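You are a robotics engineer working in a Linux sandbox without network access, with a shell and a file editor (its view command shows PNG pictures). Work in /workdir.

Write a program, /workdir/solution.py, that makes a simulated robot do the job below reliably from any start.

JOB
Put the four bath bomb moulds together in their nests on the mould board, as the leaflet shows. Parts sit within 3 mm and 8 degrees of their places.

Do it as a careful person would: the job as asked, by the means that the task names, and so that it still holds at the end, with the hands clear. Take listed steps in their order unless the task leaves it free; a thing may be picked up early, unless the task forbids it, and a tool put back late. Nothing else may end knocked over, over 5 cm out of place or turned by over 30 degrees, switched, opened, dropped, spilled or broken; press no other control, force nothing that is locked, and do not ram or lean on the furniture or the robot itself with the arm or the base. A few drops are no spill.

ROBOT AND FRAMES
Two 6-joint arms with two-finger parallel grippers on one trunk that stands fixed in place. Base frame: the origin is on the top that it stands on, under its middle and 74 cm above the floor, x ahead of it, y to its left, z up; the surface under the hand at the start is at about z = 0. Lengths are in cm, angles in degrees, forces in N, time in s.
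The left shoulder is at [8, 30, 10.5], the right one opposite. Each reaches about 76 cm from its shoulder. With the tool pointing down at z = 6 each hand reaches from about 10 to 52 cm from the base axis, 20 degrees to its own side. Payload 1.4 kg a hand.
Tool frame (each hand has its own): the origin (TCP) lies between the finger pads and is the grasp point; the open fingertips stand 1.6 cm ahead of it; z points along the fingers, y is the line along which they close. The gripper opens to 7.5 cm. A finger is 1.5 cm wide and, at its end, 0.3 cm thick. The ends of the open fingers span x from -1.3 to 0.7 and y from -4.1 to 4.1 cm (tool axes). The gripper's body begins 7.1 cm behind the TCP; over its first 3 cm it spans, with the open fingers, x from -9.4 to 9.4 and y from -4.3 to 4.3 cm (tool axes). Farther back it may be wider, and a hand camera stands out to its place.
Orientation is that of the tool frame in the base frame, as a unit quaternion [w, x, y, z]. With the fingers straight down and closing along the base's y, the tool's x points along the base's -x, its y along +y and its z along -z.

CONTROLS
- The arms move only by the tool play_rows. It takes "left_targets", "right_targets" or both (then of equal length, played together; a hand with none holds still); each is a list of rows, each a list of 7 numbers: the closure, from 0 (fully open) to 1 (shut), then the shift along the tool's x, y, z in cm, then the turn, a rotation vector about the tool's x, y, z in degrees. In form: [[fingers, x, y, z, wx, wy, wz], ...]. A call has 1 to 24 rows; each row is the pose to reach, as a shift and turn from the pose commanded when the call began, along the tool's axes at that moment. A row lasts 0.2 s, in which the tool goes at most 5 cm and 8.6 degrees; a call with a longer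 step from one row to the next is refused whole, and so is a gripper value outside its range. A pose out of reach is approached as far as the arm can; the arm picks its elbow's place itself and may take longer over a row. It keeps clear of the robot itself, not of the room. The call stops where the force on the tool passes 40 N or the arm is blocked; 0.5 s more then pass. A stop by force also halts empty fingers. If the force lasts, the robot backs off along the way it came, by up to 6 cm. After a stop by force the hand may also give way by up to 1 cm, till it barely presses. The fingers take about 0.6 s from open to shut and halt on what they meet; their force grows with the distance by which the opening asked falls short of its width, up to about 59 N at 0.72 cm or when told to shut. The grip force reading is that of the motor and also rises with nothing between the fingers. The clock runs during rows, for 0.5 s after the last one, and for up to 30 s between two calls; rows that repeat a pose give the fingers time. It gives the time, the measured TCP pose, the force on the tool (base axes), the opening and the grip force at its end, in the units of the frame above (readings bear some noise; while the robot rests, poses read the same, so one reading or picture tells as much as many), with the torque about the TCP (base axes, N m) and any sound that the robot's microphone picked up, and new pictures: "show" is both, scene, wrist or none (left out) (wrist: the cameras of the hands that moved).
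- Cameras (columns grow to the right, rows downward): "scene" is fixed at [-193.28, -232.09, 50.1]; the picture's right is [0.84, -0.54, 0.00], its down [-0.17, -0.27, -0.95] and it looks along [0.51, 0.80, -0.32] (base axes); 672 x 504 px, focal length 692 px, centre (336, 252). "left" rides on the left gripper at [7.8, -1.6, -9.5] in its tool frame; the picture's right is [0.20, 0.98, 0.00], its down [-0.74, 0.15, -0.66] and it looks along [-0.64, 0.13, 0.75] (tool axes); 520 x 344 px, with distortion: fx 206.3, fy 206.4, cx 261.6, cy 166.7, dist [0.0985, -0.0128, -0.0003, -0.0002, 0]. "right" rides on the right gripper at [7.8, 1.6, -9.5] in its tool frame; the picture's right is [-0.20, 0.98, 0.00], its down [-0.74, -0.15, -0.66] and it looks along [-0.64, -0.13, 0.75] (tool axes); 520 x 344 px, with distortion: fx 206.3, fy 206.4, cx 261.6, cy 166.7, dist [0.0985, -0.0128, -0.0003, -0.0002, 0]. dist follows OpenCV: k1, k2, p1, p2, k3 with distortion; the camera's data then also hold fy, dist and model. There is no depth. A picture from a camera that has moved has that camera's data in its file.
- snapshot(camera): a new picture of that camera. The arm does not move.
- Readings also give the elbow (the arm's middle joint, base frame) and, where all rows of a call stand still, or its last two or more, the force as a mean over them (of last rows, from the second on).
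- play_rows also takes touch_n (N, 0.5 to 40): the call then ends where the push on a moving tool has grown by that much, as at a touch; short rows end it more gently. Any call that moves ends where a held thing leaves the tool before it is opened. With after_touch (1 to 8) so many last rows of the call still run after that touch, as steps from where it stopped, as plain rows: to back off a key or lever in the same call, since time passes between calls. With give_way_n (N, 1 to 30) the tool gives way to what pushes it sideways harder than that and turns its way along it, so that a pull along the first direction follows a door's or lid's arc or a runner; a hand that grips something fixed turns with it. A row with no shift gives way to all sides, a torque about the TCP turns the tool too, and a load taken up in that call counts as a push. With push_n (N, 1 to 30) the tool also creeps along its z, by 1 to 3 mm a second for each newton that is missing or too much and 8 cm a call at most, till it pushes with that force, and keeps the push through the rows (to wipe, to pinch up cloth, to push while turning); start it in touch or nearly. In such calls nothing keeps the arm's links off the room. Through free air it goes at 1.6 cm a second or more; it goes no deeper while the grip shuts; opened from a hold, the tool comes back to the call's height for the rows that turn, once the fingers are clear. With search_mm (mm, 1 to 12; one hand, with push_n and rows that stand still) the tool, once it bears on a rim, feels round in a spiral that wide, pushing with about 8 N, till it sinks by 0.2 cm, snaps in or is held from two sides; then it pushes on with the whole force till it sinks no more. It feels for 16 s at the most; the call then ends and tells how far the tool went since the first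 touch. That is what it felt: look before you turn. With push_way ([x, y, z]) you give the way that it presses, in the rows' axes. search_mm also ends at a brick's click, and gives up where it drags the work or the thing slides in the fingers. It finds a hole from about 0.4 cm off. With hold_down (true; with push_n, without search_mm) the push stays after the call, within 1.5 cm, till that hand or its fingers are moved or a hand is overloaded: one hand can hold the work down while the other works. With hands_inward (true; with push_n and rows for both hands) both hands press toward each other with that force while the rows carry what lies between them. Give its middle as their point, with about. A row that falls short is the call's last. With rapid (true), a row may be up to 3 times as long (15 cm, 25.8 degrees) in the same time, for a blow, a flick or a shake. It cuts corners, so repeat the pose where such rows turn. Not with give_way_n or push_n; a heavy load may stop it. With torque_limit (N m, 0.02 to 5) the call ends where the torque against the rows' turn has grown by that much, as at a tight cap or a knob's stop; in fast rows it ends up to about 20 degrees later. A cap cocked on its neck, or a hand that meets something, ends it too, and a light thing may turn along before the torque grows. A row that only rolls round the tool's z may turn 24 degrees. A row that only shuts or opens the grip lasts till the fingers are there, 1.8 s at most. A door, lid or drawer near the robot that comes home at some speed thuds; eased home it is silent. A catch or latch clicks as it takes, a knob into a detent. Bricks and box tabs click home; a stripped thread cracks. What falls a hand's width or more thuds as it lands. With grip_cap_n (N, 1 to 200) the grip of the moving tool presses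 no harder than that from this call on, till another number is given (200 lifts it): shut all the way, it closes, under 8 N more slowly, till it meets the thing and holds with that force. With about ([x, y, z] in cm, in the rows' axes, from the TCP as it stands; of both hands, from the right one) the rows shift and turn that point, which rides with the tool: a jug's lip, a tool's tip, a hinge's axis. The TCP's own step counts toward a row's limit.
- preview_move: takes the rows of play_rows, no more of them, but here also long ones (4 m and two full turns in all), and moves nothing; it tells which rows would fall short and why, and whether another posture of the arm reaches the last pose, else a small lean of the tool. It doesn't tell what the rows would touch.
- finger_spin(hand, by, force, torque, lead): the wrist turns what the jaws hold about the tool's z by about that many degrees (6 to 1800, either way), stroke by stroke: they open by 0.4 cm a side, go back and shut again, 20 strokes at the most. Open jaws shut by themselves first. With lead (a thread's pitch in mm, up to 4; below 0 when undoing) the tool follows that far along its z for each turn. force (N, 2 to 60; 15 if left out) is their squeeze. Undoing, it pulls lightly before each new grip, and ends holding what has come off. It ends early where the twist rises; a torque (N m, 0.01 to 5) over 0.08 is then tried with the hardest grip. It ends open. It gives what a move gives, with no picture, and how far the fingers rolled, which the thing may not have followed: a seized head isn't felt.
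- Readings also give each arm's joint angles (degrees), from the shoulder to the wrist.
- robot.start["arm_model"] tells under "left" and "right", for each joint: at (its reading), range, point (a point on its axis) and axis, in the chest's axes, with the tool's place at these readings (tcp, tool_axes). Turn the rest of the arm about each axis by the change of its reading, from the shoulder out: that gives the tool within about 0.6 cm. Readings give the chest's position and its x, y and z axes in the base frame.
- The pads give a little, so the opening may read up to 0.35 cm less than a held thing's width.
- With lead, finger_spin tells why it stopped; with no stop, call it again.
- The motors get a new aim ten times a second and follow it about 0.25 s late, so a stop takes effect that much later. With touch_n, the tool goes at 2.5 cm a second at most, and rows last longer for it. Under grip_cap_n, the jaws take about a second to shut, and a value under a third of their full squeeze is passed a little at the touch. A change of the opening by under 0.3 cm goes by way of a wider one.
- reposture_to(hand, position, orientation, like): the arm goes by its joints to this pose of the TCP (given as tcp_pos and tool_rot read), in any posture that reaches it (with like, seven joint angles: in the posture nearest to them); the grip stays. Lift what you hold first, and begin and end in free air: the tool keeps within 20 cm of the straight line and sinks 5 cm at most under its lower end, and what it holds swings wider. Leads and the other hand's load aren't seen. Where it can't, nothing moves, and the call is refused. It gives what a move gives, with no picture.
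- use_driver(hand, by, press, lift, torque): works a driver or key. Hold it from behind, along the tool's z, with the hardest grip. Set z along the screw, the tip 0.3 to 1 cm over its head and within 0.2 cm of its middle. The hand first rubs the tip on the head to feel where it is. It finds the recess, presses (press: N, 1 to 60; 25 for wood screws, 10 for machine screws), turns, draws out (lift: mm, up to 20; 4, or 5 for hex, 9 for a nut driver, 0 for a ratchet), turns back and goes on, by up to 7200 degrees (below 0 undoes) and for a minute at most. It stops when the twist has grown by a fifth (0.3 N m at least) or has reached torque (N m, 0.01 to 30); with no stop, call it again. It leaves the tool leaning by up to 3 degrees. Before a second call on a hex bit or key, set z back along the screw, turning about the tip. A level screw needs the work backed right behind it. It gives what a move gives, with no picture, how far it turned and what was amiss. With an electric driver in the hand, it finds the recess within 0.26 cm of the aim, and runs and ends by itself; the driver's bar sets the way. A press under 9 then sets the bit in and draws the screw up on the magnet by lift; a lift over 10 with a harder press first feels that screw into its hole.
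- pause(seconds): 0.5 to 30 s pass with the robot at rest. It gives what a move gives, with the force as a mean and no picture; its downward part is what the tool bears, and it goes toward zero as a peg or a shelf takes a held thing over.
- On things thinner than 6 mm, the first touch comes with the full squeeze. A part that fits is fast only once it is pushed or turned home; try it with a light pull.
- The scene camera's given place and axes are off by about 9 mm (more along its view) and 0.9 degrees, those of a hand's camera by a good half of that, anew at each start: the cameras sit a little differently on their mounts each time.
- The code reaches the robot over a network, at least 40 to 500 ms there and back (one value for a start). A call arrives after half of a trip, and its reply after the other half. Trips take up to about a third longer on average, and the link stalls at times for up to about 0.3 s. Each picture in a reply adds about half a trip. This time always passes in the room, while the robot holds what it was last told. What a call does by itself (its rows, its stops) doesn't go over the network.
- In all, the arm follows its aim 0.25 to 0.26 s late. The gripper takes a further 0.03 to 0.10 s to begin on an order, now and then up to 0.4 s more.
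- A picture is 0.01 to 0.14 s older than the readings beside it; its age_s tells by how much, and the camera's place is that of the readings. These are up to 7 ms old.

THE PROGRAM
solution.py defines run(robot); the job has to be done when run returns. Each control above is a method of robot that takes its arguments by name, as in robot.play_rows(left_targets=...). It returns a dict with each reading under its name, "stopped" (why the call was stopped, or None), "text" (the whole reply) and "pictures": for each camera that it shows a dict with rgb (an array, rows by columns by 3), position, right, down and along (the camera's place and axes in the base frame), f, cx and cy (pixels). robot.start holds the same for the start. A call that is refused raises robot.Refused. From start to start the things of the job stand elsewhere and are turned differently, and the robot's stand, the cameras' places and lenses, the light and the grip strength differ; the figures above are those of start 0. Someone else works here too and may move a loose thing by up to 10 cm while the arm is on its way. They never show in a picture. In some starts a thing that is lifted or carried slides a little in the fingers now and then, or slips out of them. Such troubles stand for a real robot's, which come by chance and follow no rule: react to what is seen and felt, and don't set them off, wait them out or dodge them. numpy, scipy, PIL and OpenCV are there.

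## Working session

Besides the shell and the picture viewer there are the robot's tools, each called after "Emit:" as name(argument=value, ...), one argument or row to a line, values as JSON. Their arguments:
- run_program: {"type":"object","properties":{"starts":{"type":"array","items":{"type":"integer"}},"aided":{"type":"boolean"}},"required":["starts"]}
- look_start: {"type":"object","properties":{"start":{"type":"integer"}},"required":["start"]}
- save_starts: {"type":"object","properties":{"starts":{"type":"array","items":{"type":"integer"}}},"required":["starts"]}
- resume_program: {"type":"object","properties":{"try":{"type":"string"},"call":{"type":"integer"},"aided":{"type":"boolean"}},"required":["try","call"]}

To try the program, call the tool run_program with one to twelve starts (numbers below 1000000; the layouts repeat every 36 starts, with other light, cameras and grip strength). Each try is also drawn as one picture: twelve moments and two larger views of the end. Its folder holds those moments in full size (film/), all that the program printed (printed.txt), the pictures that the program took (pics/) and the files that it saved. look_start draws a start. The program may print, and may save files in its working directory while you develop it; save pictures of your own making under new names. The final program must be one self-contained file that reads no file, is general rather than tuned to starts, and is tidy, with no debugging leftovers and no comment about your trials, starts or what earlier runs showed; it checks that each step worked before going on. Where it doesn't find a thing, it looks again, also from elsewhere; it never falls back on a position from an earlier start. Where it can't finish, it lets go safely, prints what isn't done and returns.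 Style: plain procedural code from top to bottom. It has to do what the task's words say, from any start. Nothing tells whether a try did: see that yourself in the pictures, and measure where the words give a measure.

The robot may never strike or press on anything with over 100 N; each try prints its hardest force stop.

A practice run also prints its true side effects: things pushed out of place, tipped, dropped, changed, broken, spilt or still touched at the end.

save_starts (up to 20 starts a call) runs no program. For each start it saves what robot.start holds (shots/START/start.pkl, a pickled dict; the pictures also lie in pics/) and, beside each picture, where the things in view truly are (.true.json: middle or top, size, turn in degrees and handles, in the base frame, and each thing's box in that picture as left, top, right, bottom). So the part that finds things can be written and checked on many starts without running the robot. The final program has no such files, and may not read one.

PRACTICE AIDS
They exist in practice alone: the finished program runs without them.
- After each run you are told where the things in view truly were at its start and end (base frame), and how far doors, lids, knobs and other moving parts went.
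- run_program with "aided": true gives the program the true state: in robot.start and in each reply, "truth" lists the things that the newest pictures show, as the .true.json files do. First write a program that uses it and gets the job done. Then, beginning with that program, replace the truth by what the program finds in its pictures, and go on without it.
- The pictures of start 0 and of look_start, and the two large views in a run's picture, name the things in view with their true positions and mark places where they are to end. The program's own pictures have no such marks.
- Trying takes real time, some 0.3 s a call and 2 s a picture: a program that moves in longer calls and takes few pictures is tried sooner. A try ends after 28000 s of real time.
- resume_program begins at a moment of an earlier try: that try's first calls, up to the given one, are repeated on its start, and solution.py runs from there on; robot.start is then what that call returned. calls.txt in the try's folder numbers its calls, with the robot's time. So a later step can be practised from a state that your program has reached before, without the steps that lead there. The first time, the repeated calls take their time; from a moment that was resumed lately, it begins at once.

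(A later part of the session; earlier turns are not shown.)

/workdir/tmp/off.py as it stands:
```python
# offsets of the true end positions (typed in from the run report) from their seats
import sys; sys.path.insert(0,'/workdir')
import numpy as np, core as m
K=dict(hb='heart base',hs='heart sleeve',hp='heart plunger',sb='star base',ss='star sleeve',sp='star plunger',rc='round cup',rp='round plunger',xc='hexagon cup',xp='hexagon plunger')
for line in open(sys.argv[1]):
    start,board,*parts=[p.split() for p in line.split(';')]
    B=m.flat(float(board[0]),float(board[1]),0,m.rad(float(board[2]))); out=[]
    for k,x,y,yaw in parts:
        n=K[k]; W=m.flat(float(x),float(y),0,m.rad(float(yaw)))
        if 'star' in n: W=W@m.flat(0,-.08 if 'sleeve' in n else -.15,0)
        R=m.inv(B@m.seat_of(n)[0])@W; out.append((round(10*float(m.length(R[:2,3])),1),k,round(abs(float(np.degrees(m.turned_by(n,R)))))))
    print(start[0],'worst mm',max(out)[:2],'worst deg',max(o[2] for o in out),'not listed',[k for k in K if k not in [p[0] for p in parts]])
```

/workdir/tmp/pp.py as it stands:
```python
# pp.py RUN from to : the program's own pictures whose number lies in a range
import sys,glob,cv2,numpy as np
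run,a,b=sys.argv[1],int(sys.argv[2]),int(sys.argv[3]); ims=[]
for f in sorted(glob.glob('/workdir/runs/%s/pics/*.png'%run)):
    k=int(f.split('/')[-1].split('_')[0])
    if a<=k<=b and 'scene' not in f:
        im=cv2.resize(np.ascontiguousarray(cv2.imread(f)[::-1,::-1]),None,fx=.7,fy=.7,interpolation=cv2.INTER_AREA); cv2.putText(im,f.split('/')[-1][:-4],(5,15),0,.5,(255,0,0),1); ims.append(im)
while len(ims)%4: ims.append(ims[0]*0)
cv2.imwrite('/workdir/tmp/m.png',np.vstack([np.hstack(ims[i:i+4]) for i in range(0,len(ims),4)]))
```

View /workdir/tmp/m2.png

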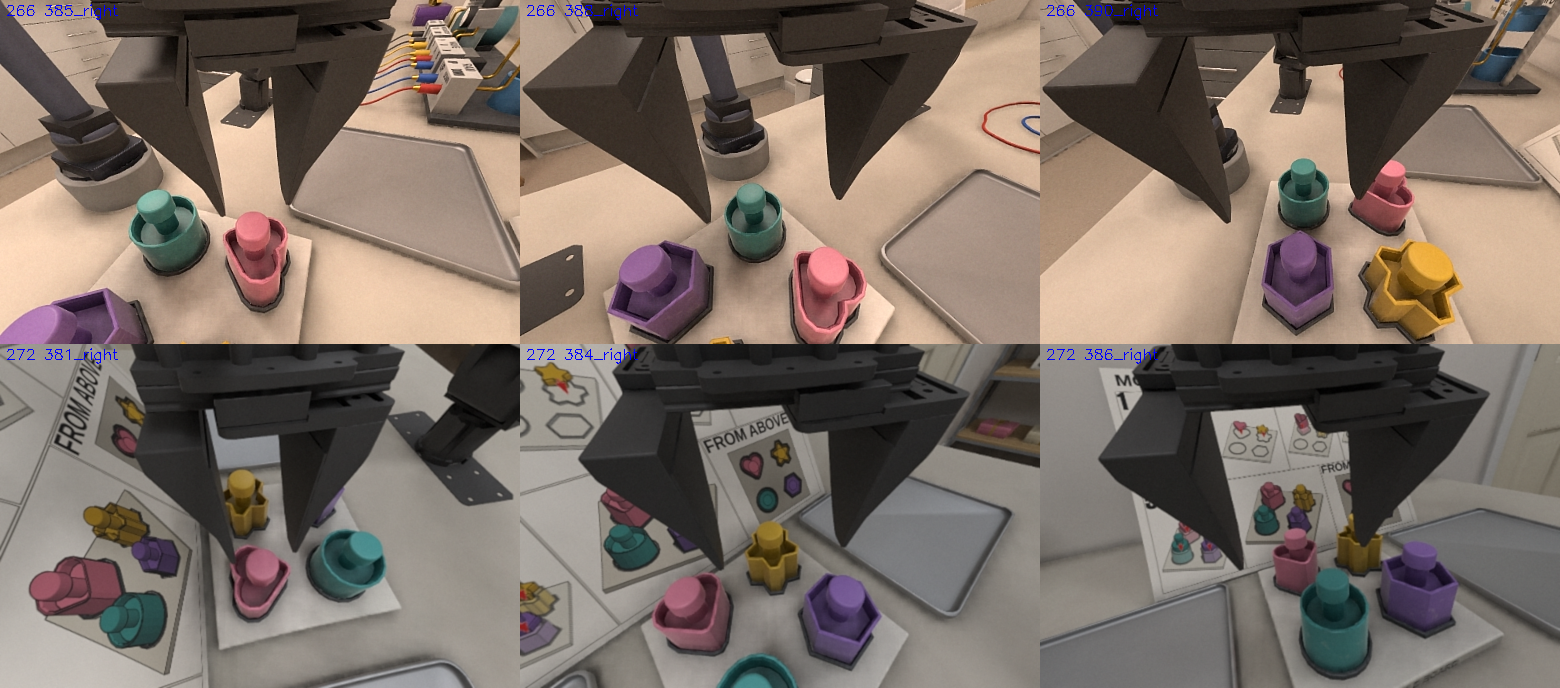

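View /workdir/tmp/m.png

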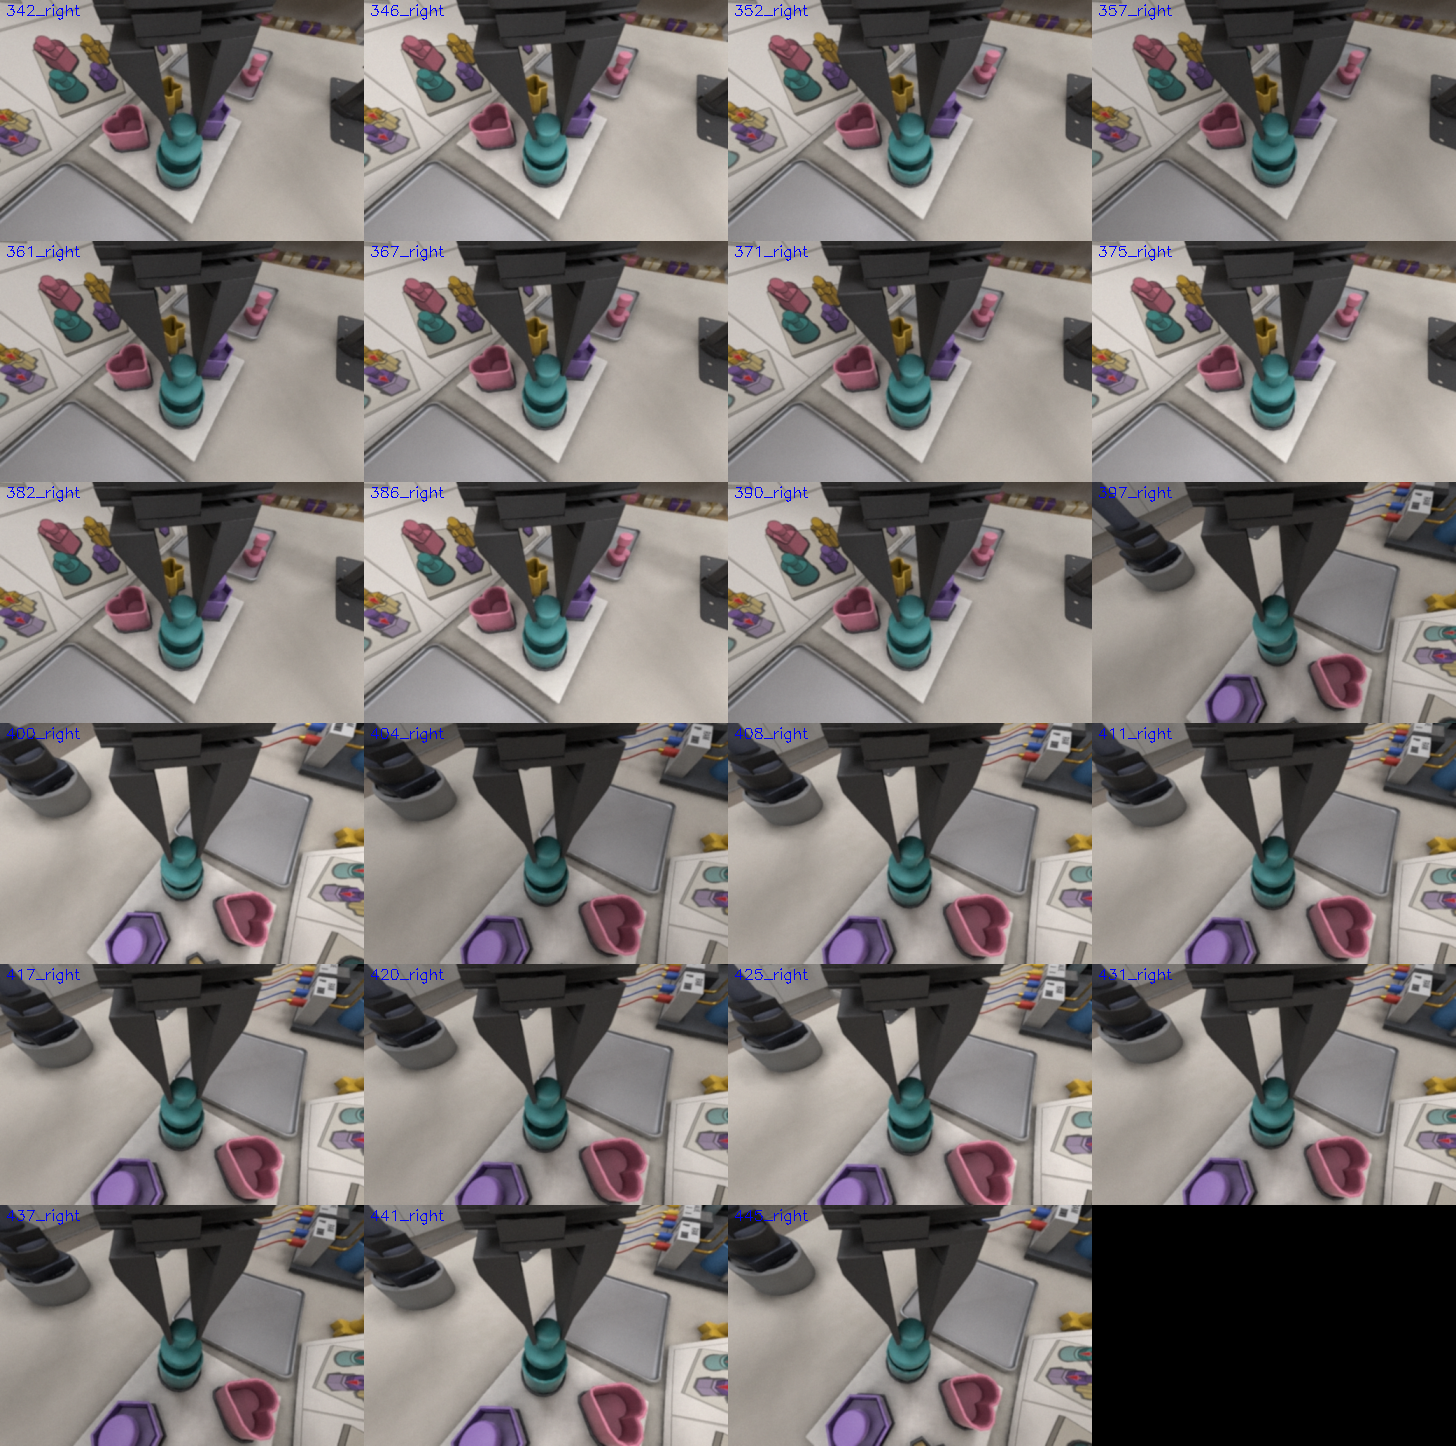

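```bash
cd /workdir; python3 tmp/pp.py 043_start267 466 510
```

```text
(no output)
```

View /workdir/tmp/m.png

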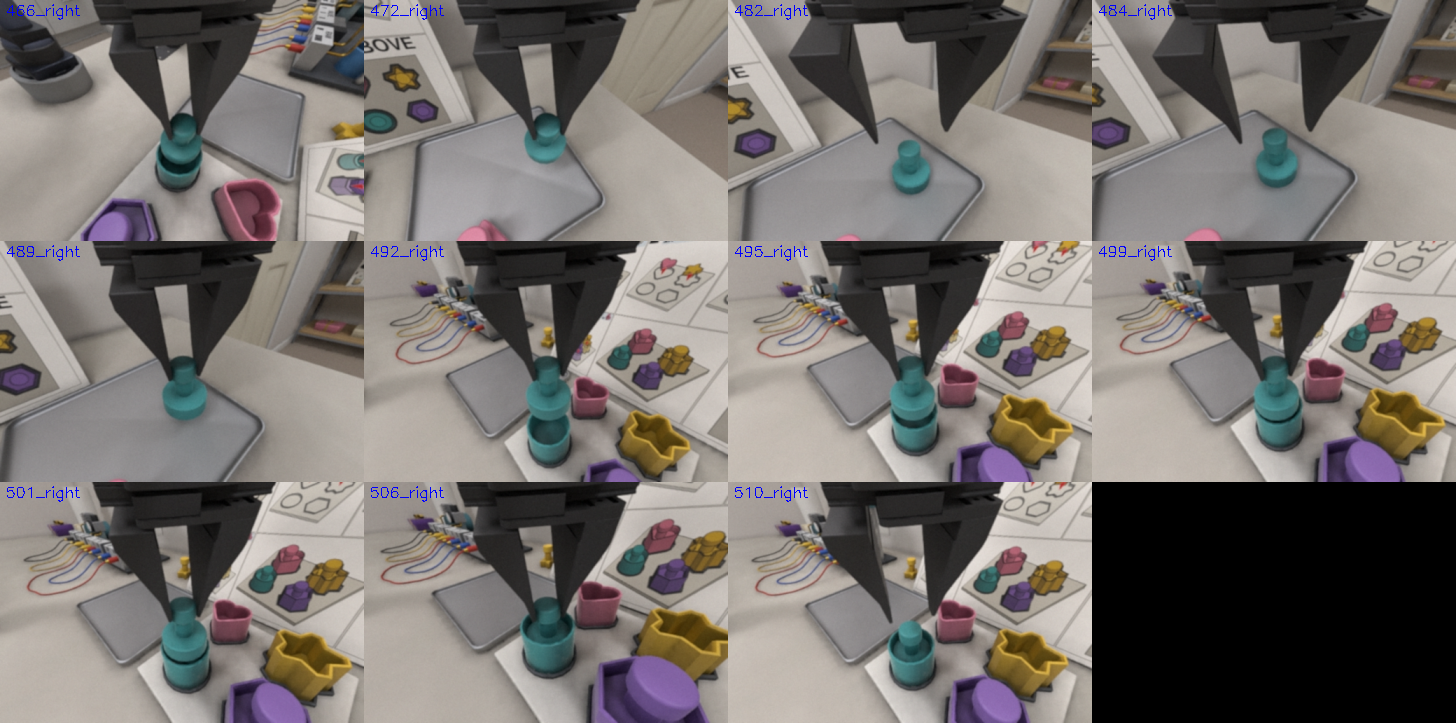

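Emit:
run_program(
  starts=[276,277,278,279,280,281,282,283,284,285,286,287],
  aided=false,
)

```text
start 276: the program ran to its end; ended at 657 s after 318 calls; force stops 0; side effects: none; picture: runs/044_start276/film.png
truly, at the start (base frame, cm): mould board middle [33.4, -19.0, 0.9], turned -90.0 degrees; heart mould sleeve middle [11.5, -51.0, 2.2], turned 125.0 degrees; heart mould plunger middle [27.3, -34.3, 3.1], turned 155.0 degrees; star mould base middle [32.8, -48.2, 1.1], turned -15.0 degrees; star mould sleeve middle [27.6, 21.0, 2.2], turned -58.0 degrees; round mould cup middle [25.5, 6.5, 2.6], turned -84.0 degrees; round mould plunger middle [53.0, -47.9, 2.7], turned -124.0 degrees; hexagon mould cup middle [35.1, -61.5, 2.2], turned -77.0 degrees; blue hose plug middle [37.2, 31.5, 4.5], turned -90.0 degrees; red hose plug middle [37.2, 26.0, 4.5], turned -90.0 degrees; blue air hose middle [27.6, 35.5, 1.5]; red air hose middle [24.1, 35.0, 1.1]; blue hose plug middle [37.2, 39.5, 4.5], turned -90.0 degrees; mould leaflet middle [52.9, -19.0, 13.3], turned -90.0 degrees; red hose plug middle [37.2, 44.0, 4.5], turned -90.0 degrees; plunger pan middle [32.4, -42.5, 0.6], turned -90.0 degrees
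truly, at the end (base frame, cm): mould board middle [33.4, -19.0, 0.9], turned -90.0 degrees; heart mould sleeve middle [37.6, -14.7, 3.4], turned -89.0 degrees; heart mould plunger middle [37.6, -14.8, 5.3], turned -89.0 degrees; star mould sleeve middle [37.8, -23.3, 3.4], turned -90.0 degrees; star mould plunger middle [37.6, -23.4, 5.3], turned 126.0 degrees; round mould cup middle [29.4, -14.8, 3.4], turned -113.0 degrees; round mould plunger middle [29.4, -14.8, 5.3], turned -94.0 degrees; hexagon mould cup middle [29.4, -23.4, 3.4], turned -30.0 degrees; red air hose middle [24.1, 35.0, 1.1]; plunger pan middle [32.4, -42.5, 0.6], turned -90.0 degrees; blue hose plug middle [37.2, 31.5, 4.5], turned -90.0 degrees; bath bomb press middle [47.1, 48.0, 14.4], turned -90.0 degrees; red hose plug middle [37.2, 26.0, 4.5], turned -90.0 degrees
All four moulds are put together.

start 277: the program ran to its end; ended at 616 s after 352 calls; force stops 0; side effects: none; picture: runs/044_start277/film.png
truly, at the start (base frame, cm): mould board middle [33.4, 11.0, 0.9], turned -90.0 degrees; heart mould base middle [14.9, 13.8, 0.7], turned 128.0 degrees; heart mould sleeve middle [27.7, -10.7, 2.6], turned -79.0 degrees; heart mould plunger middle [50.4, -24.4, 2.7], turned -83.0 degrees; star mould base middle [15.8, -0.2, 0.7], turned -40.0 degrees; star mould sleeve middle [14.7, 32.5, 2.2], turned -87.0 degrees; star mould plunger middle [38.1, 27.6, 3.1], turned -110.0 degrees; round mould cup middle [53.3, 38.4, 2.2], turned -107.0 degrees; round mould plunger middle [18.9, -8.6, 2.7], turned -123.0 degrees; hexagon mould cup middle [17.9, -30.1, 2.2], turned -93.0 degrees; hexagon mould plunger middle [18.8, 45.2, 2.7], turned -87.0 degrees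; sleeve pan middle [32.4, 34.5, 0.6], turned -90.0 degrees; plunger pan middle [31.7, -13.2, 0.6], turned -90.0 degrees; mould leaflet middle [52.9, 11.0, 13.3], turned -90.0 degrees; red hose plug middle [37.2, 56.0, 4.5], turned -90.0 degrees; blue hose plug middle [37.2, 61.5, 4.5], turned -90.0 degrees
truly, at the end (base frame, cm): mould board middle [33.4, 11.0, 0.9], turned -90.0 degrees; heart mould base middle [37.6, 15.3, 1.9], turned -91.0 degrees; heart mould sleeve middle [37.6, 15.2, 3.4], turned -91.0 degrees; heart mould plunger middle [37.6, 15.2, 5.3], turned -91.0 degrees; star mould sleeve middle [37.7, 6.6, 3.4], turned 126.0 degrees; star mould plunger middle [37.8, 6.6, 5.3], turned -162.0 degrees; round mould cup middle [29.5, 15.3, 3.4], turned -165.0 degrees; round mould plunger middle [29.5, 15.3, 5.3], turned -92.0 degrees; hexagon mould cup middle [29.4, 6.8, 3.4], turned -30.0 degrees; hexagon mould plunger middle [29.4, 6.8, 5.3], turned 150.0 degrees; red hose plug middle [37.2, 56.0, 4.5], turned -90.0 degrees; red air hose middle [24.1, 65.0, 1.1]; sleeve pan middle [32.4, 34.5, 0.6], turned -90.0 degrees; blue air hose middle [27.6, 65.5, 1.5]; blue hose plug middle [37.2, 61.5, 4.5], turned -90.0 degrees; blue hose plug middle [37.2, 69.5, 4.5], turned -90.0 degrees
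All four moulds are put together.

start 278: the program ran to its end; ended at 675 s after 382 calls; force stops 0; side effects: none; picture: runs/044_start278/film.png
truly, at the start (base frame, cm): mould board middle [32.6, -29.4, 0.9], turned -90.0 degrees; heart mould base middle [47.3, 1.3, 0.7], turned -128.0 degrees; heart mould sleeve middle [12.5, -43.0, 2.2], turned 42.0 degrees; heart mould plunger middle [52.4, -57.2, 2.7], turned 37.0 degrees; star mould base middle [37.5, -60.4, 1.1], turned 174.0 degrees; star mould sleeve middle [28.6, 10.2, 2.2], turned -2.0 degrees; star mould plunger middle [10.9, 1.0, 2.7], turned 9.0 degrees; round mould cup middle [8.6, -14.0, 2.2], turned -135.0 degrees; round mould plunger middle [17.9, -56.2, 2.7], turned -139.0 degrees; hexagon mould cup middle [21.9, -69.2, 2.2], turned -175.0 degrees; hexagon mould plunger middle [34.5, -10.7, 3.1], turned -91.0 degrees; blue hose plug middle [37.2, 29.5, 4.5], turned -90.0 degrees; red hose plug middle [37.2, 34.0, 4.5], turned -90.0 degrees; blue air hose middle [27.6, 25.5, 1.5]; mould leaflet middle [52.9, -29.0, 13.3], turned -90.0 degrees; blue hose plug middle [37.2, 21.5, 4.5], turned -90.0 degrees
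truly, at the end (base frame, cm): mould board middle [32.6, -29.5, 0.9], turned -91.0 degrees; heart mould base middle [36.9, -25.2, 1.9], turned -90.0 degrees; heart mould sleeve middle [36.9, -25.2, 3.4], turned -89.0 degrees; star mould base middle [36.8, -34.0, 1.9], turned -163.0 degrees; star mould sleeve middle [36.9, -33.9, 3.4], turned -91.0 degrees; star mould plunger middle [36.8, -33.8, 5.3], turned -19.0 degrees; round mould cup middle [28.6, -25.1, 3.4], turned -134.0 degrees; hexagon mould cup middle [28.6, -33.8, 3.4], turned -151.0 degrees; hexagon mould plunger middle [28.6, -33.7, 5.3], turned -151.0 degrees; yellow air hose middle [26.4, 42.5, 1.4]; plunger pan middle [32.4, -52.5, 0.6], turned -90.0 degrees; red air hose middle [24.1, 25.0, 1.1]; blue air hose middle [27.6, 25.5, 1.5]; bath bomb press middle [47.1, 38.0, 14.4], turned -90.0 degrees; divider pan middle [33.4, -54.0, -11.3], turned -90.0 degrees; mould leaflet middle [52.9, -29.0, 13.3], turned -90.0 degrees
All four moulds are put together.

start 279: the program ran to its end; ended at 796 s after 433 calls; force stops 0; side effects: none; picture: runs/044_start279/film.png
truly, at the start (base frame, cm): mould board middle [33.4, 1.0, 0.9], turned -90.0 degrees; heart mould sleeve middle [25.3, -38.4, 2.2], turned 75.0 degrees; heart mould plunger middle [51.9, -26.1, 2.7], turned 68.0 degrees; star mould base middle [5.6, -13.5, 0.7], turned -121.0 degrees; star mould sleeve middle [7.4, 14.6, 2.2], turned -178.0 degrees; round mould cup middle [38.0, 31.3, 2.6], turned -90.0 degrees; round mould plunger middle [44.7, -40.3, 2.7], turned -91.0 degrees; hexagon mould cup middle [38.0, -29.3, 2.6], turned -75.0 degrees; hexagon mould plunger middle [15.6, -1.5, 2.7], turned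 -57.0 degrees; sleeve pan middle [32.4, 24.5, 0.6], turned -90.0 degrees; plunger pan middle [32.4, -22.5, 0.6], turned -90.0 degrees; red hose plug middle [37.2, 46.0, 4.5], turned -90.0 degrees; blue hose plug middle [37.2, 51.5, 4.5], turned -90.0 degrees; bath bomb pan middle [30.9, 26.0, -11.4], turned -90.0 degrees; divider pan middle [33.4, -24.0, -11.3], turned -90.0 degrees; card divider middle [18.7, -24.0, -10.2], turned -90.0 degrees
truly, at the end (base frame, cm): mould board middle [33.4, 1.0, 0.9], turned -90.0 degrees; heart mould sleeve middle [37.5, 5.3, 3.4], turned -90.0 degrees; heart mould plunger middle [37.6, 5.3, 5.3], turned -90.0 degrees; star mould sleeve middle [37.7, -3.4, 3.4], turned 126.0 degrees; star mould plunger middle [38.0, -3.3, 5.3], turned -90.0 degrees; round mould cup middle [29.5, 5.2, 3.4], turned -90.0 degrees; round mould plunger middle [29.5, 5.2, 5.3], turned -32.0 degrees; hexagon mould cup middle [29.4, -3.4, 3.4], turned -30.0 degrees; hexagon mould plunger middle [29.4, -3.4, 5.3], turned -89.0 degrees; red air hose middle [24.1, 55.0, 1.1]; yellow air hose middle [26.4, 72.5, 1.4]; sleeve pan middle [32.4, 24.5, 0.6], turned -90.0 degrees; plunger pan middle [32.4, -22.5, 0.6], turned -90.0 degrees; bath bomb press middle [47.1, 68.0, 14.4], turned -90.0 degrees; card divider middle [18.7, -24.0, -10.2], turned -90.0 degrees; bath bomb pan middle [30.9, 26.0, -11.4], turned -90.0 degrees
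heart sleeve: this grasp does not reach the nest of the heart sleeve
hexagon cup: the right arm stopped: stopped in row 9 (right hand): the held thing left the tool; the commanded pose is now the measured one
All four moulds are put together.

start 280: the program ran to its end; ended at 792 s after 415 calls; force stops 0; side effects: none; picture: runs/044_start280/film.png
truly, at the start (base frame, cm): mould board middle [31.7, 3.2, 0.9], turned -91.0 degrees; heart mould sleeve middle [28.1, -27.8, 2.6], turned -79.0 degrees; heart mould plunger middle [37.8, -15.1, 3.1], turned -141.0 degrees; star mould base middle [41.7, -38.9, 0.7], turned -119.0 degrees; star mould sleeve middle [26.9, 31.3, 2.6], turned -65.0 degrees; star mould plunger middle [13.5, 6.0, 2.7], turned 179.0 degrees; round mould cup middle [38.0, 31.3, 2.6], turned -90.0 degrees; round mould plunger middle [18.3, -39.4, 2.7], turned -175.0 degrees; hexagon mould cup middle [13.0, -16.8, 2.2], turned -53.0 degrees; hexagon mould plunger middle [13.9, 19.4, 2.7], turned 60.0 degrees; sleeve pan middle [32.4, 24.5, 0.6], turned -90.0 degrees; plunger pan middle [32.2, -21.9, 0.6], turned -91.0 degrees; red hose plug middle [37.2, 46.0, 4.5], turned -90.0 degrees; blue hose plug middle [37.2, 51.5, 4.5], turned -90.0 degrees; red air hose middle [24.1, 55.0, 1.1]; mould leaflet middle [53.2, -0.4, 13.3], turned -89.0 degrees
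truly, at the end (base frame, cm): mould board middle [31.7, 3.2, 0.9], turned -91.0 degrees; heart mould base middle [36.1, 7.4, 1.9], turned -91.0 degrees; heart mould sleeve middle [36.1, 7.4, 3.4], turned -91.0 degrees; heart mould plunger middle [36.1, 7.4, 5.3], turned -91.0 degrees; star mould sleeve middle [36.0, -1.2, 3.4], turned -163.0 degrees; star mould plunger middle [36.1, -1.3, 5.3], turned -163.0 degrees; round mould cup middle [27.8, 7.5, 3.4], turned -119.0 degrees; hexagon mould cup middle [27.7, -1.0, 3.4], turned -30.0 degrees; hexagon mould plunger middle [27.8, -1.0, 5.3], turned 30.0 degrees; sleeve pan middle [32.4, 24.5, 0.6], turned -90.0 degrees; plunger pan middle [32.2, -21.9, 0.6], turned -91.0 degrees; bath bomb press middle [47.1, 68.0, 14.4], turned -90.0 degrees
All four moulds are put together.

start 281: the program ran to its end; ended at 581 s after 335 calls; force stops 0; side effects: none; picture: runs/044_start281/film.png
truly, at the start (base frame, cm): mould board middle [32.3, -30.2, 0.9], turned -86.0 degrees; heart mould sleeve middle [20.7, -69.1, 2.2], turned 92.0 degrees; heart mould plunger middle [6.8, -47.1, 2.7], turned -99.0 degrees; star mould sleeve middle [56.8, 1.7, 2.2], turned 37.0 degrees; star mould plunger middle [37.5, 2.6, 3.1], turned -27.0 degrees; round mould plunger middle [15.7, -44.0, 2.7], turned 115.0 degrees; hexagon mould cup middle [45.4, -63.5, 2.2], turned -40.0 degrees; hexagon mould plunger middle [15.3, -0.1, 2.7], turned -85.0 degrees; blue hose plug middle [37.2, 29.5, 4.5], turned -90.0 degrees; red hose plug middle [37.2, 34.0, 4.5], turned -90.0 degrees; blue air hose middle [27.6, 25.5, 1.5]; blue hose plug middle [37.2, 21.5, 4.5], turned -90.0 degrees; mould leaflet middle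 [52.9, -29.0, 13.3], turned -90.0 degrees; yellow hose plug middle [37.2, 38.5, 4.5], turned -90.0 degrees; red air hose middle [24.1, 25.0, 1.1]; red hose plug middle [37.2, 16.0, 4.5], turned -90.0 degrees
truly, at the end (base frame, cm): mould board middle [32.4, -30.2, 0.9], turned -86.0 degrees; heart mould base middle [36.3, -25.5, 1.9], turned -85.0 degrees; heart mould sleeve middle [36.2, -25.5, 3.4], turned -85.0 degrees; star mould base middle [37.2, -34.1, 1.9], turned -85.0 degrees; star mould sleeve middle [37.0, -33.9, 3.4], turned -13.0 degrees; star mould plunger middle [37.1, -34.0, 5.3], turned -85.0 degrees; round mould cup middle [28.0, -26.2, 3.4], turned -119.0 degrees; hexagon mould cup middle [28.7, -34.7, 3.4], turned -25.0 degrees; hexagon mould plunger middle [28.8, -34.7, 5.3], turned -145.0 degrees; plunger pan middle [32.4, -52.5, 0.6], turned -90.0 degrees; red air hose middle [24.1, 25.0, 1.1]; blue air hose middle [27.6, 25.5, 1.5]; bath bomb press middle [47.1, 38.0, 14.4], turned -90.0 degrees; blue hose plug middle [37.2, 21.5, 4.5], turned -90.0 degrees; red hose plug middle [37.2, 16.0, 4.5], turned -90.0 degrees; mould leaflet middle [52.9, -29.0, 13.3], turned -90.0 degrees
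All four moulds are put together.

start 282: the program ran to its end; ended at 648 s after 346 calls; force stops 0; side effects: none; picture: runs/044_start282/film.png
truly, at the start (base frame, cm): mould board middle [33.4, -4.0, 0.9], turned -90.0 degrees; heart mould sleeve middle [25.5, -32.3, 2.6], turned -103.0 degrees; heart mould plunger middle [37.4, -19.5, 3.1], turned 110.0 degrees; star mould base middle [52.1, -35.2, 0.7], turned -137.0 degrees; star mould sleeve middle [38.4, 21.3, 2.6], turned 173.0 degrees; star mould plunger middle [26.8, 14.1, 3.1], turned 55.0 degrees; round mould cup middle [51.0, 26.6, 2.2], turned -168.0 degrees; round mould plunger middle [14.8, -7.8, 2.7], turned 112.0 degrees; hexagon mould cup middle [31.0, -43.4, 2.2], turned 84.0 degrees; hexagon mould plunger middle [12.5, 9.0, 2.7], turned 25.0 degrees; red hose plug middle [37.2, 41.0, 4.5], turned -90.0 degrees; plunger pan middle [32.4, -27.5, 0.6], turned -90.0 degrees; sleeve pan middle [32.4, 19.5, 0.6], turned -90.0 degrees; blue hose plug middle [37.2, 46.5, 4.5], turned -90.0 degrees; divider pan middle [33.4, -29.0, -11.3], turned -90.0 degrees; blue air hose middle [27.6, 50.5, 1.5]
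truly, at the end (base frame, cm): mould board middle [33.4, -4.0, 0.9], turned -90.0 degrees; heart mould base middle [37.6, 0.3, 1.9], turned -90.0 degrees; heart mould sleeve middle [37.5, 0.3, 3.4], turned -90.0 degrees; heart mould plunger middle [37.5, 0.2, 5.3], turned -89.0 degrees; star mould sleeve middle [37.7, -8.4, 3.4], turned 126.0 degrees; round mould cup middle [29.4, 0.3, 3.4], turned 163.0 degrees; round mould plunger middle [29.4, 0.3, 5.3], turned 144.0 degrees; hexagon mould cup middle [29.4, -8.4, 3.4], turned 150.0 degrees; hexagon mould plunger middle [29.4, -8.4, 5.3], turned -30.0 degrees; plunger pan middle [32.4, -27.5, 0.6], turned -90.0 degrees; bath bomb press middle [47.1, 63.0, 14.4], turned -90.0 degrees; sleeve pan middle [32.4, 19.5, 0.6], turned -90.0 degrees; divider pan middle [33.4, -29.0, -11.3], turned -90.0 degrees
All four moulds are put together.

start 283: the program ran to its end; ended at 681 s after 368 calls; force stops 0; side effects: none; picture: runs/044_start283/film.png
truly, at the start (base frame, cm): mould board middle [27.8, -30.5, 0.9], turned 2.0 degrees; heart mould sleeve middle [13.7, -50.8, 2.2], turned -179.0 degrees; heart mould plunger middle [49.8, -57.4, 2.7], turned 178.0 degrees; star mould sleeve middle [17.7, 5.1, 2.2], turned 87.0 degrees; star mould plunger middle [47.2, 5.4, 2.7], turned 121.0 degrees; round mould plunger middle [27.9, -54.7, 3.1], turned 23.0 degrees; hexagon mould cup middle [38.0, -59.3, 2.6], turned -75.0 degrees; blue hose plug middle [37.2, 29.5, 4.5], turned -90.0 degrees; red hose plug middle [37.2, 34.0, 4.5], turned -90.0 degrees; blue air hose middle [27.6, 25.5, 1.5]; blue hose plug middle [37.2, 21.5, 4.5], turned -90.0 degrees; mould leaflet middle [52.9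, -29.0, 13.3], turned -90.0 degrees; yellow hose plug middle [37.2, 38.5, 4.5], turned -90.0 degrees; red air hose middle [24.1, 25.0, 1.1]; red hose plug middle [37.2, 16.0, 4.5], turned -90.0 degrees; yellow air hose middle [26.4, 42.5, 1.4]
truly, at the end (base frame, cm): mould board middle [27.8, -30.5, 0.9], turned 2.0 degrees; heart mould sleeve middle [23.3, -26.5, 3.4], turned 4.0 degrees; star mould base middle [31.8, -26.0, 1.9], turned 74.0 degrees; round mould cup middle [23.7, -34.6, 3.4], turned -68.0 degrees; round mould plunger middle [23.7, -34.6, 5.3], turned 25.0 degrees; hexagon mould cup middle [32.2, -34.3, 3.4], turned -57.0 degrees; hexagon mould plunger middle [32.1, -34.4, 5.3], turned -117.0 degrees; plunger pan middle [32.4, -52.5, 0.6], turned -90.0 degrees; bath bomb press middle [47.1, 38.0, 14.4], turned -90.0 degrees; mould leaflet middle [52.9, -29.0, 13.3], turned -90.0 degrees
hexagon cup: the right arm stopped: stopped in row 8 (right hand): the held thing left the tool; the commanded pose is now the measured one
All four moulds are put together.

start 284: the program ran to its end; ended at 797 s after 448 calls; force stops 0; side effects: none; picture: runs/044_start284/film.png
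truly, at the start (base frame, cm): mould board middle [33.4, 11.0, 0.9], turned -90.0 degrees; heart mould base middle [35.7, 27.2, 1.1], turned -59.0 degrees; heart mould sleeve middle [48.7, -16.8, 2.2], turned 79.0 degrees; heart mould plunger middle [37.7, -9.5, 3.1], turned -140.0 degrees; star mould base middle [13.3, -12.5, 0.7], turned 2.0 degrees; star mould sleeve middle [28.1, 33.3, 2.6], turned -7.0 degrees; star mould plunger middle [16.1, 13.1, 2.7], turned 71.0 degrees; round mould cup middle [15.6, 29.2, 2.2], turned -111.0 degrees; round mould plunger middle [16.8, 3.7, 2.7], turned 151.0 degrees; hexagon mould cup middle [27.0, -17.6, 2.6], turned -10.0 degrees; hexagon mould plunger middle [24.9, 51.4, 2.7], turned 66.0 degrees; sleeve pan middle [32.4, 34.5, 0.6], turned -90.0 degrees; plunger pan middle [32.1, -16.3, 0.6], turned -90.0 degrees; mould leaflet middle [52.9, 11.0, 13.3], turned -90.0 degrees; red hose plug middle [37.2, 56.0, 4.5], turned -90.0 degrees; blue hose plug middle [37.2, 61.5, 4.5], turned -90.0 degrees
truly, at the end (base frame, cm): mould board middle [33.4, 11.0, 0.9], turned -90.0 degrees; heart mould sleeve middle [37.5, 15.3, 3.4], turned -90.0 degrees; heart mould plunger middle [37.5, 15.3, 5.3], turned -90.0 degrees; star mould sleeve middle [37.8, 6.8, 3.4], turned -18.0 degrees; star mould plunger middle [37.7, 6.8, 5.3], turned 54.0 degrees; round mould cup middle [29.4, 15.2, 3.4], turned -51.0 degrees; round mould plunger middle [29.4, 15.2, 5.3], turned -177.0 degrees; hexagon mould cup middle [29.4, 6.8, 3.4], turned -30.0 degrees; hexagon mould plunger middle [29.5, 6.8, 5.3], turned 30.0 degrees; red hose plug middle [37.2, 56.0, 4.5], turned -90.0 degrees; red air hose middle [24.1, 65.0, 1.1]; sleeve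 pan middle [32.4, 34.5, 0.6], turned -90.0 degrees; blue air hose middle [27.6, 65.5, 1.5]; blue hose plug middle [37.2, 61.5, 4.5], turned -90.0 degrees; blue hose plug middle [37.2, 69.5, 4.5], turned -90.0 degrees; red hose plug middle [37.2, 74.0, 4.5], turned -90.0 degrees
All four moulds are put together.

start 285: the program ran to its end; ended at 587 s after 363 calls; force stops 0; side effects: none; picture: runs/044_start285/film.png
truly, at the start (base frame, cm): mould board middle [33.4, 11.0, 0.9], turned -90.0 degrees; heart mould base middle [35.8, 28.1, 1.1], turned 69.0 degrees; heart mould sleeve middle [18.4, 11.2, 2.2], turned -151.0 degrees; heart mould plunger middle [10.8, -10.4, 2.7], turned -11.0 degrees; star mould base middle [41.7, -27.5, 0.7], turned 103.0 degrees; star mould sleeve middle [39.1, 37.5, 2.6], turned 6.0 degrees; star mould plunger middle [14.4, 2.3, 2.7], turned 179.0 degrees; round mould cup middle [28.4, 50.7, 2.2], turned -174.0 degrees; round mould plunger middle [26.8, -5.7, 3.1], turned -90.0 degrees; hexagon mould cup middle [15.9, -20.4, 2.2], turned 90.0 degrees; sleeve pan middle [32.4, 34.5, 0.6], turned -90.0 degrees; plunger pan middle [32.4, -12.5, 0.6], turned -90.0 degrees; mould leaflet middle [52.9, 11.0, 13.3], turned -90.0 degrees; red hose plug middle [37.2, 56.0, 4.5], turned -90.0 degrees; blue hose plug middle [37.2, 61.5, 4.5], turned -90.0 degrees; blue air hose middle [27.6, 65.5, 1.5]
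truly, at the end (base frame, cm): mould board middle [33.4, 11.0, 0.9], turned -90.0 degrees; heart mould sleeve middle [37.6, 15.4, 3.4], turned -90.0 degrees; heart mould plunger middle [37.6, 15.4, 5.3], turned -90.0 degrees; star mould sleeve middle [37.7, 6.8, 3.4], turned -18.0 degrees; star mould plunger middle [37.7, 6.6, 5.3], turned -162.0 degrees; round mould cup middle [29.4, 15.3, 3.4], turned 97.0 degrees; round mould plunger middle [29.4, 15.4, 5.3], turned -58.0 degrees; hexagon mould cup middle [29.4, 6.8, 3.4], turned 150.0 degrees; hexagon mould plunger middle [29.4, 6.7, 5.3], turned 30.0 degrees; red hose plug middle [37.2, 56.0, 4.5], turned -90.0 degrees; red air hose middle [24.1, 65.0, 1.1]; blue air hose middle [27.6, 65.5, 1.5]; sleeve pan middle [32.4, 34.5, 0.6], turned -90.0 degrees; blue hose plug middle [37.2, 61.5, 4.5], turned -90.0 degrees; blue hose plug middle [37.2, 69.5, 4.5], turned -90.0 degrees; red hose plug middle [37.2, 74.0, 4.5], turned -90.0 degrees
All four moulds are put together.

start 286: the program ran to its end; ended at 664 s after 337 calls; force stops 0; side effects: none; picture: runs/044_start286/film.png
truly, at the start (base frame, cm): mould board middle [32.5, -39.7, 0.9], turned -91.0 degrees; heart mould sleeve middle [10.9, -49.2, 2.2], turned -139.0 degrees; heart mould plunger middle [20.0, -79.5, 2.7], turned -123.0 degrees; star mould base middle [15.0, -67.3, 0.7], turned 158.0 degrees; star mould sleeve middle [30.0, -8.8, 2.6], turned 33.0 degrees; round mould cup middle [31.4, -20.2, 2.6], turned -146.0 degrees; round mould plunger middle [34.4, -61.5, 3.1], turned -7.0 degrees; hexagon mould cup middle [36.2, -81.9, 2.2], turned -149.0 degrees; hexagon mould plunger middle [16.4, -7.6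, 2.7], turned 138.0 degrees; yellow hose plug middle [37.2, 28.5, 4.5], turned -90.0 degrees; bath bomb press middle [47.1, 28.0, 14.4], turned -90.0 degrees; red hose plug middle [37.2, 24.0, 4.5], turned -90.0 degrees; yellow hose plug middle [37.2, 36.5, 4.5], turned -90.0 degrees; blue hose plug middle [37.2, 19.5, 4.5], turned -90.0 degrees; black hose plug middle [37.2, 41.5, 4.5], turned -90.0 degrees; mould leaflet middle [52.9, -39.0, 13.3], turned -90.0 degrees
truly, at the end (base frame, cm): mould board middle [32.5, -39.7, 0.9], turned -91.0 degrees; heart mould base middle [36.8, -35.4, 1.9], turned -89.0 degrees; heart mould sleeve middle [36.8, -35.4, 3.4], turned -90.0 degrees; heart mould plunger middle [36.8, -35.3, 5.3], turned -90.0 degrees; star mould base middle [36.9, -44.0, 1.9], turned -91.0 degrees; star mould sleeve middle [36.8, -44.0, 3.4], turned -19.0 degrees; star mould plunger middle [36.9, -44.1, 5.3], turned -91.0 degrees; round mould cup middle [28.5, -35.4, 3.4], turned 153.0 degrees; round mould plunger middle [28.6, -35.4, 5.3], turned 22.0 degrees; hexagon mould cup middle [28.4, -43.9, 3.4], turned -91.0 degrees; hexagon mould plunger middle [28.5, -43.9, 5.3], turned 29.0 degrees; plunger pan middle [32.4, -62.5, 0.6], turned -90.0 degrees; mould leaflet middle [52.9, -39.0, 13.3], turned -90.0 degrees; bath bomb press middle [47.1, 28.0, 14.4], turned -90.0 degrees; red air hose middle [24.1, 15.0, 1.1]; blue air hose middle [27.6, 15.5, 1.5]
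All four moulds are put together.

start 287: the program ran to its end; ended at 667 s after 367 calls; force stops 0; side effects: none; picture: runs/044_start287/film.png
truly, at the start (base frame, cm): mould board middle [33.4, 11.0, 0.9], turned -90.0 degrees; heart mould base middle [18.1, 12.3, 0.7], turned 129.0 degrees; heart mould sleeve middle [29.8, -11.7, 2.6], turned -95.0 degrees; heart mould plunger middle [34.2, -30.4, 2.7], turned 76.0 degrees; star mould base middle [50.3, -15.4, 0.7], turned -117.0 degrees; star mould sleeve middle [28.3, 32.2, 2.6], turned 151.0 degrees; star mould plunger middle [38.1, 27.6, 3.1], turned -110.0 degrees; round mould cup middle [49.8, 36.9, 2.2], turned 92.0 degrees; round mould plunger middle [13.0, -17.9, 2.7], turned -62.0 degrees; hexagon mould cup middle [38.0, -19.3, 2.6], turned -75.0 degrees; sleeve pan middle [32.4, 34.5, 0.6], turned -90.0 degrees; plunger pan middle [32.4, -12.5, 0.6], turned -90.0 degrees; mould leaflet middle [52.9, 11.0, 13.3], turned -90.0 degrees; red hose plug middle [37.2, 56.0, 4.5], turned -90.0 degrees; blue hose plug middle [37.2, 61.5, 4.5], turned -90.0 degrees; blue air hose middle [27.6, 65.5, 1.5]
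truly, at the end (base frame, cm): mould board middle [33.4, 11.0, 0.9], turned -90.0 degrees; heart mould sleeve middle [37.6, 15.2, 3.4], turned -90.0 degrees; heart mould plunger middle [37.5, 15.2, 5.3], turned -90.0 degrees; star mould sleeve middle [37.6, 6.6, 3.4], turned 126.0 degrees; star mould plunger middle [37.8, 6.5, 5.3], turned -162.0 degrees; round mould cup middle [29.4, 15.3, 3.4], turned 62.0 degrees; round mould plunger middle [29.4, 15.3, 5.3], turned 28.0 degrees; hexagon mould cup middle [29.4, 6.7, 3.4], turned -89.0 degrees; hexagon mould plunger middle [29.4, 6.7, 5.3], turned 91.0 degrees; red hose plug middle [37.2, 56.0, 4.5], turned -90.0 degrees; red air hose middle [24.1, 65.0, 1.1]; blue air hose middle [27.6, 65.5, 1.5]; sleeve pan middle [32.4, 34.5, 0.6], turned -90.0 degrees; blue hose plug middle [37.2, 61.5, 4.5], turned -90.0 degrees; blue hose plug middle [37.2, 69.5, 4.5], turned -90.0 degrees; red hose plug middle [37.2, 74.0, 4.5], turned -90.0 degrees
star base: lost sight of the star base
All four moulds are put together.
```

```bash
cd /workdir; export OMP_NUM_THREADS=1 OPENBLAS_NUM_THREADS=1; cat > tmp/e044.txt <<'EOF'
276;33.4 -19 -90;hs 37.6 -14.7 -89;hp 37.6 -14.8 -89;ss 37.8 -23.3 -90;sp 37.6 -23.4 126;rc 29.4 -14.8 -113;rp 29.4 -14.8 -94;xc 29.4 -23.4 -30
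277;33.4 11 -90;hb 37.6 15.3 -91;hs 37.6 15.2 -91;hp 37.6 15.2 -91;ss 37.7 6.6 126;sp 37.8 6.6 -162;rc 29.5 15.3 -165;rp 29.5 15.3 -92;xc 29.4 6.8 -30;xp 29.4 6.8 150
278;32.6 -29.5 -91;hb 36.9 -25.2 -90;hs 36.9 -25.2 -89;sb 36.8 -34 -163;ss 36.9 -33.9 -91;sp 36.8 -33.8 -19;rc 28.6 -25.1 -134;xc 28.6 -33.8 -151;xp 28.6 -33.7 -151
279;33.4 1 -90;hs 37.5 5.3 -90;hp 37.6 5.3 -90;ss 37.7 -3.4 126;sp 38 -3.3 -90;rc 29.5 5.2 -90;rp 29.5 5.2 -32;xc 29.4 -3.4 -30;xp 29.4 -3.4 -89
280;31.7 3.2 -91;hb 36.1 7.4 -91;hs 36.1 7.4 -91;hp 36.1 7.4 -91;ss 36 -1.2 -163;sp 36.1 -1.3 -163;rc 27.8 7.5 -119;xc 27.7 -1 -30;xp 27.8 -1 30
281;32.4 -30.2 -86;hb 36.3 -25.5 -85;hs 36.2 -25.5 -85;sb 37.2 -34.1 -85;ss 37 -33.9 -13;sp 37.1 -34 -85;rc 28 -26.2 -119;xc 28.7 -34.7 -25;xp 28.8 -34.7 -145
282;33.4 -4 -90;hb 37.6 0.3 -90;hs 37.5 0.3 -90;hp 37.5 0.2 -89;ss 37.7 -8.4 126;rc 29.4 0.3 163;rp 29.4 0.3 144;xc 29.4 -8.4 150;xp 29.4 -8.4 -30
283;27.8 -30.5 2;hs 23.3 -26.5 4;sb 31.8 -26 74;rc 23.7 -34.6 -68;rp 23.7 -34.6 25;xc 32.2 -34.3 -57;xp 32.1 -34.4 -117
284;33.4 11 -90;hs 37.5 15.3 -90;hp 37.5 15.3 -90;ss 37.8 6.8 -18;sp 37.7 6.8 54;rc 29.4 15.2 -51;rp 29.4 15.2 -177;xc 29.4 6.8 -30;xp 29.5 6.8 30
285;33.4 11 -90;hs 37.6 15.4 -90;hp 37.6 15.4 -90;ss 37.7 6.8 -18;sp 37.7 6.6 -162;rc 29.4 15.3 97;rp 29.4 15.4 -58;xc 29.4 6.8 150;xp 29.4 6.7 30
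286;32.5 -39.7 -91;hb 36.8 -35.4 -89;hs 36.8 -35.4 -90;hp 36.8 -35.3 -90;sb 36.9 -44 -91;ss 36.8 -44 -19;sp 36.9 -44.1 -91;rc 28.5 -35.4 153;rp 28.6 -35.4 22;xc 28.4 -43.9 -91;xp 28.5 -43.9 29
287;33.4 11 -90;hs 37.6 15.2 -90;hp 37.5 15.2 -90;ss 37.6 6.6 126;sp 37.8 6.5 -162;rc 29.4 15.3 62;rp 29.4 15.3 28;xc 29.4 6.7 -89;xp 29.4 6.7 91
EOF
python3 tmp/off.py tmp/e044.txt
python3 - <<'EOF'
import glob,cv2,numpy as np
ims=[]
for d in sorted(glob.glob('/workdir/runs/044_*')):
    f=sorted(glob.glob(d+'/pics/*.png'),key=lambda s:int(s.split('/')[-1].split('_')[0]))[-1]
    im=np.ascontiguousarray(cv2.imread(f)[::-1,::-1][90:]); cv2.putText(im,d[-3:],(5,22),0,.7,(0,0,255),2); ims.append(im)
cv2.imwrite('/workdir/tmp/m.png',np.vstack([np.hstack(ims[i:i+3]) for i in range(0,12,3)]))
EOF
cmp solution.py core.py && for d in runs/04[234]_*; do cmp -s solution.py $d/solution.py || echo differs $d; done; echo checked; grep -c . /dev/null; cat runs/04[234]_*/printed.txt | sed 's/stopped in row.*the held thing/the held thing/' | sort | uniq -c | sort -rn
```

```text
276 worst mm (1.2, 'rp') worst deg 1 not listed ['hb', 'sb', 'xp']
277 worst mm (1.4, 'rp') worst deg 1 not listed ['sb']
278 worst mm (1.0, 'xp') worst deg 2 not listed ['hp', 'rp']
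279 worst mm (1.7, 'rp') worst deg 1 not listed ['hb', 'sb']
280 worst mm (2.0, 'xp') worst deg 1 not listed ['sb', 'rp']
281 worst mm (2.2, 'ss') worst deg 1 not listed ['hp', 'rp']
282 worst mm (1.7, 'hp') worst deg 1 not listed ['sb', 'sp']
283 worst mm (1.6, 'xp') worst deg 2 not listed ['hb', 'hp', 'ss', 'sp']
284 worst mm (1.7, 'xp') worst deg 0 not listed ['hb', 'sb']
285 worst mm (1.2, 'xc') worst deg 0 not listed ['hb', 'sb']
286 worst mm (1.6, 'hp') worst deg 2 not listed []
287 worst mm (1.7, 'hp') worst deg 1 not listed ['hb', 'sb']
checked
0
     36 All four moulds are put together.
      5 hexagon cup: the right arm stopped: the held thing left the tool; the commanded pose is now the measured one
      2 star base: lost sight of the star base
      2 round plunger: the round plunger does not go in
      2 heart sleeve: this grasp does not reach the nest of the heart sleeve
      1 star base: the right arm would come too near the robot's body
      1 star base: the right arm stopped: the held thing left the tool; the commanded pose is now the measured one
      1 hexagon cup: lost sight of the hexagon cup
      1 heart plunger: this grasp does not reach the nest of the heart plunger
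      1 heart base: the right arm would come too near the robot's body
      1 heart base: lost sight of the heart base
```

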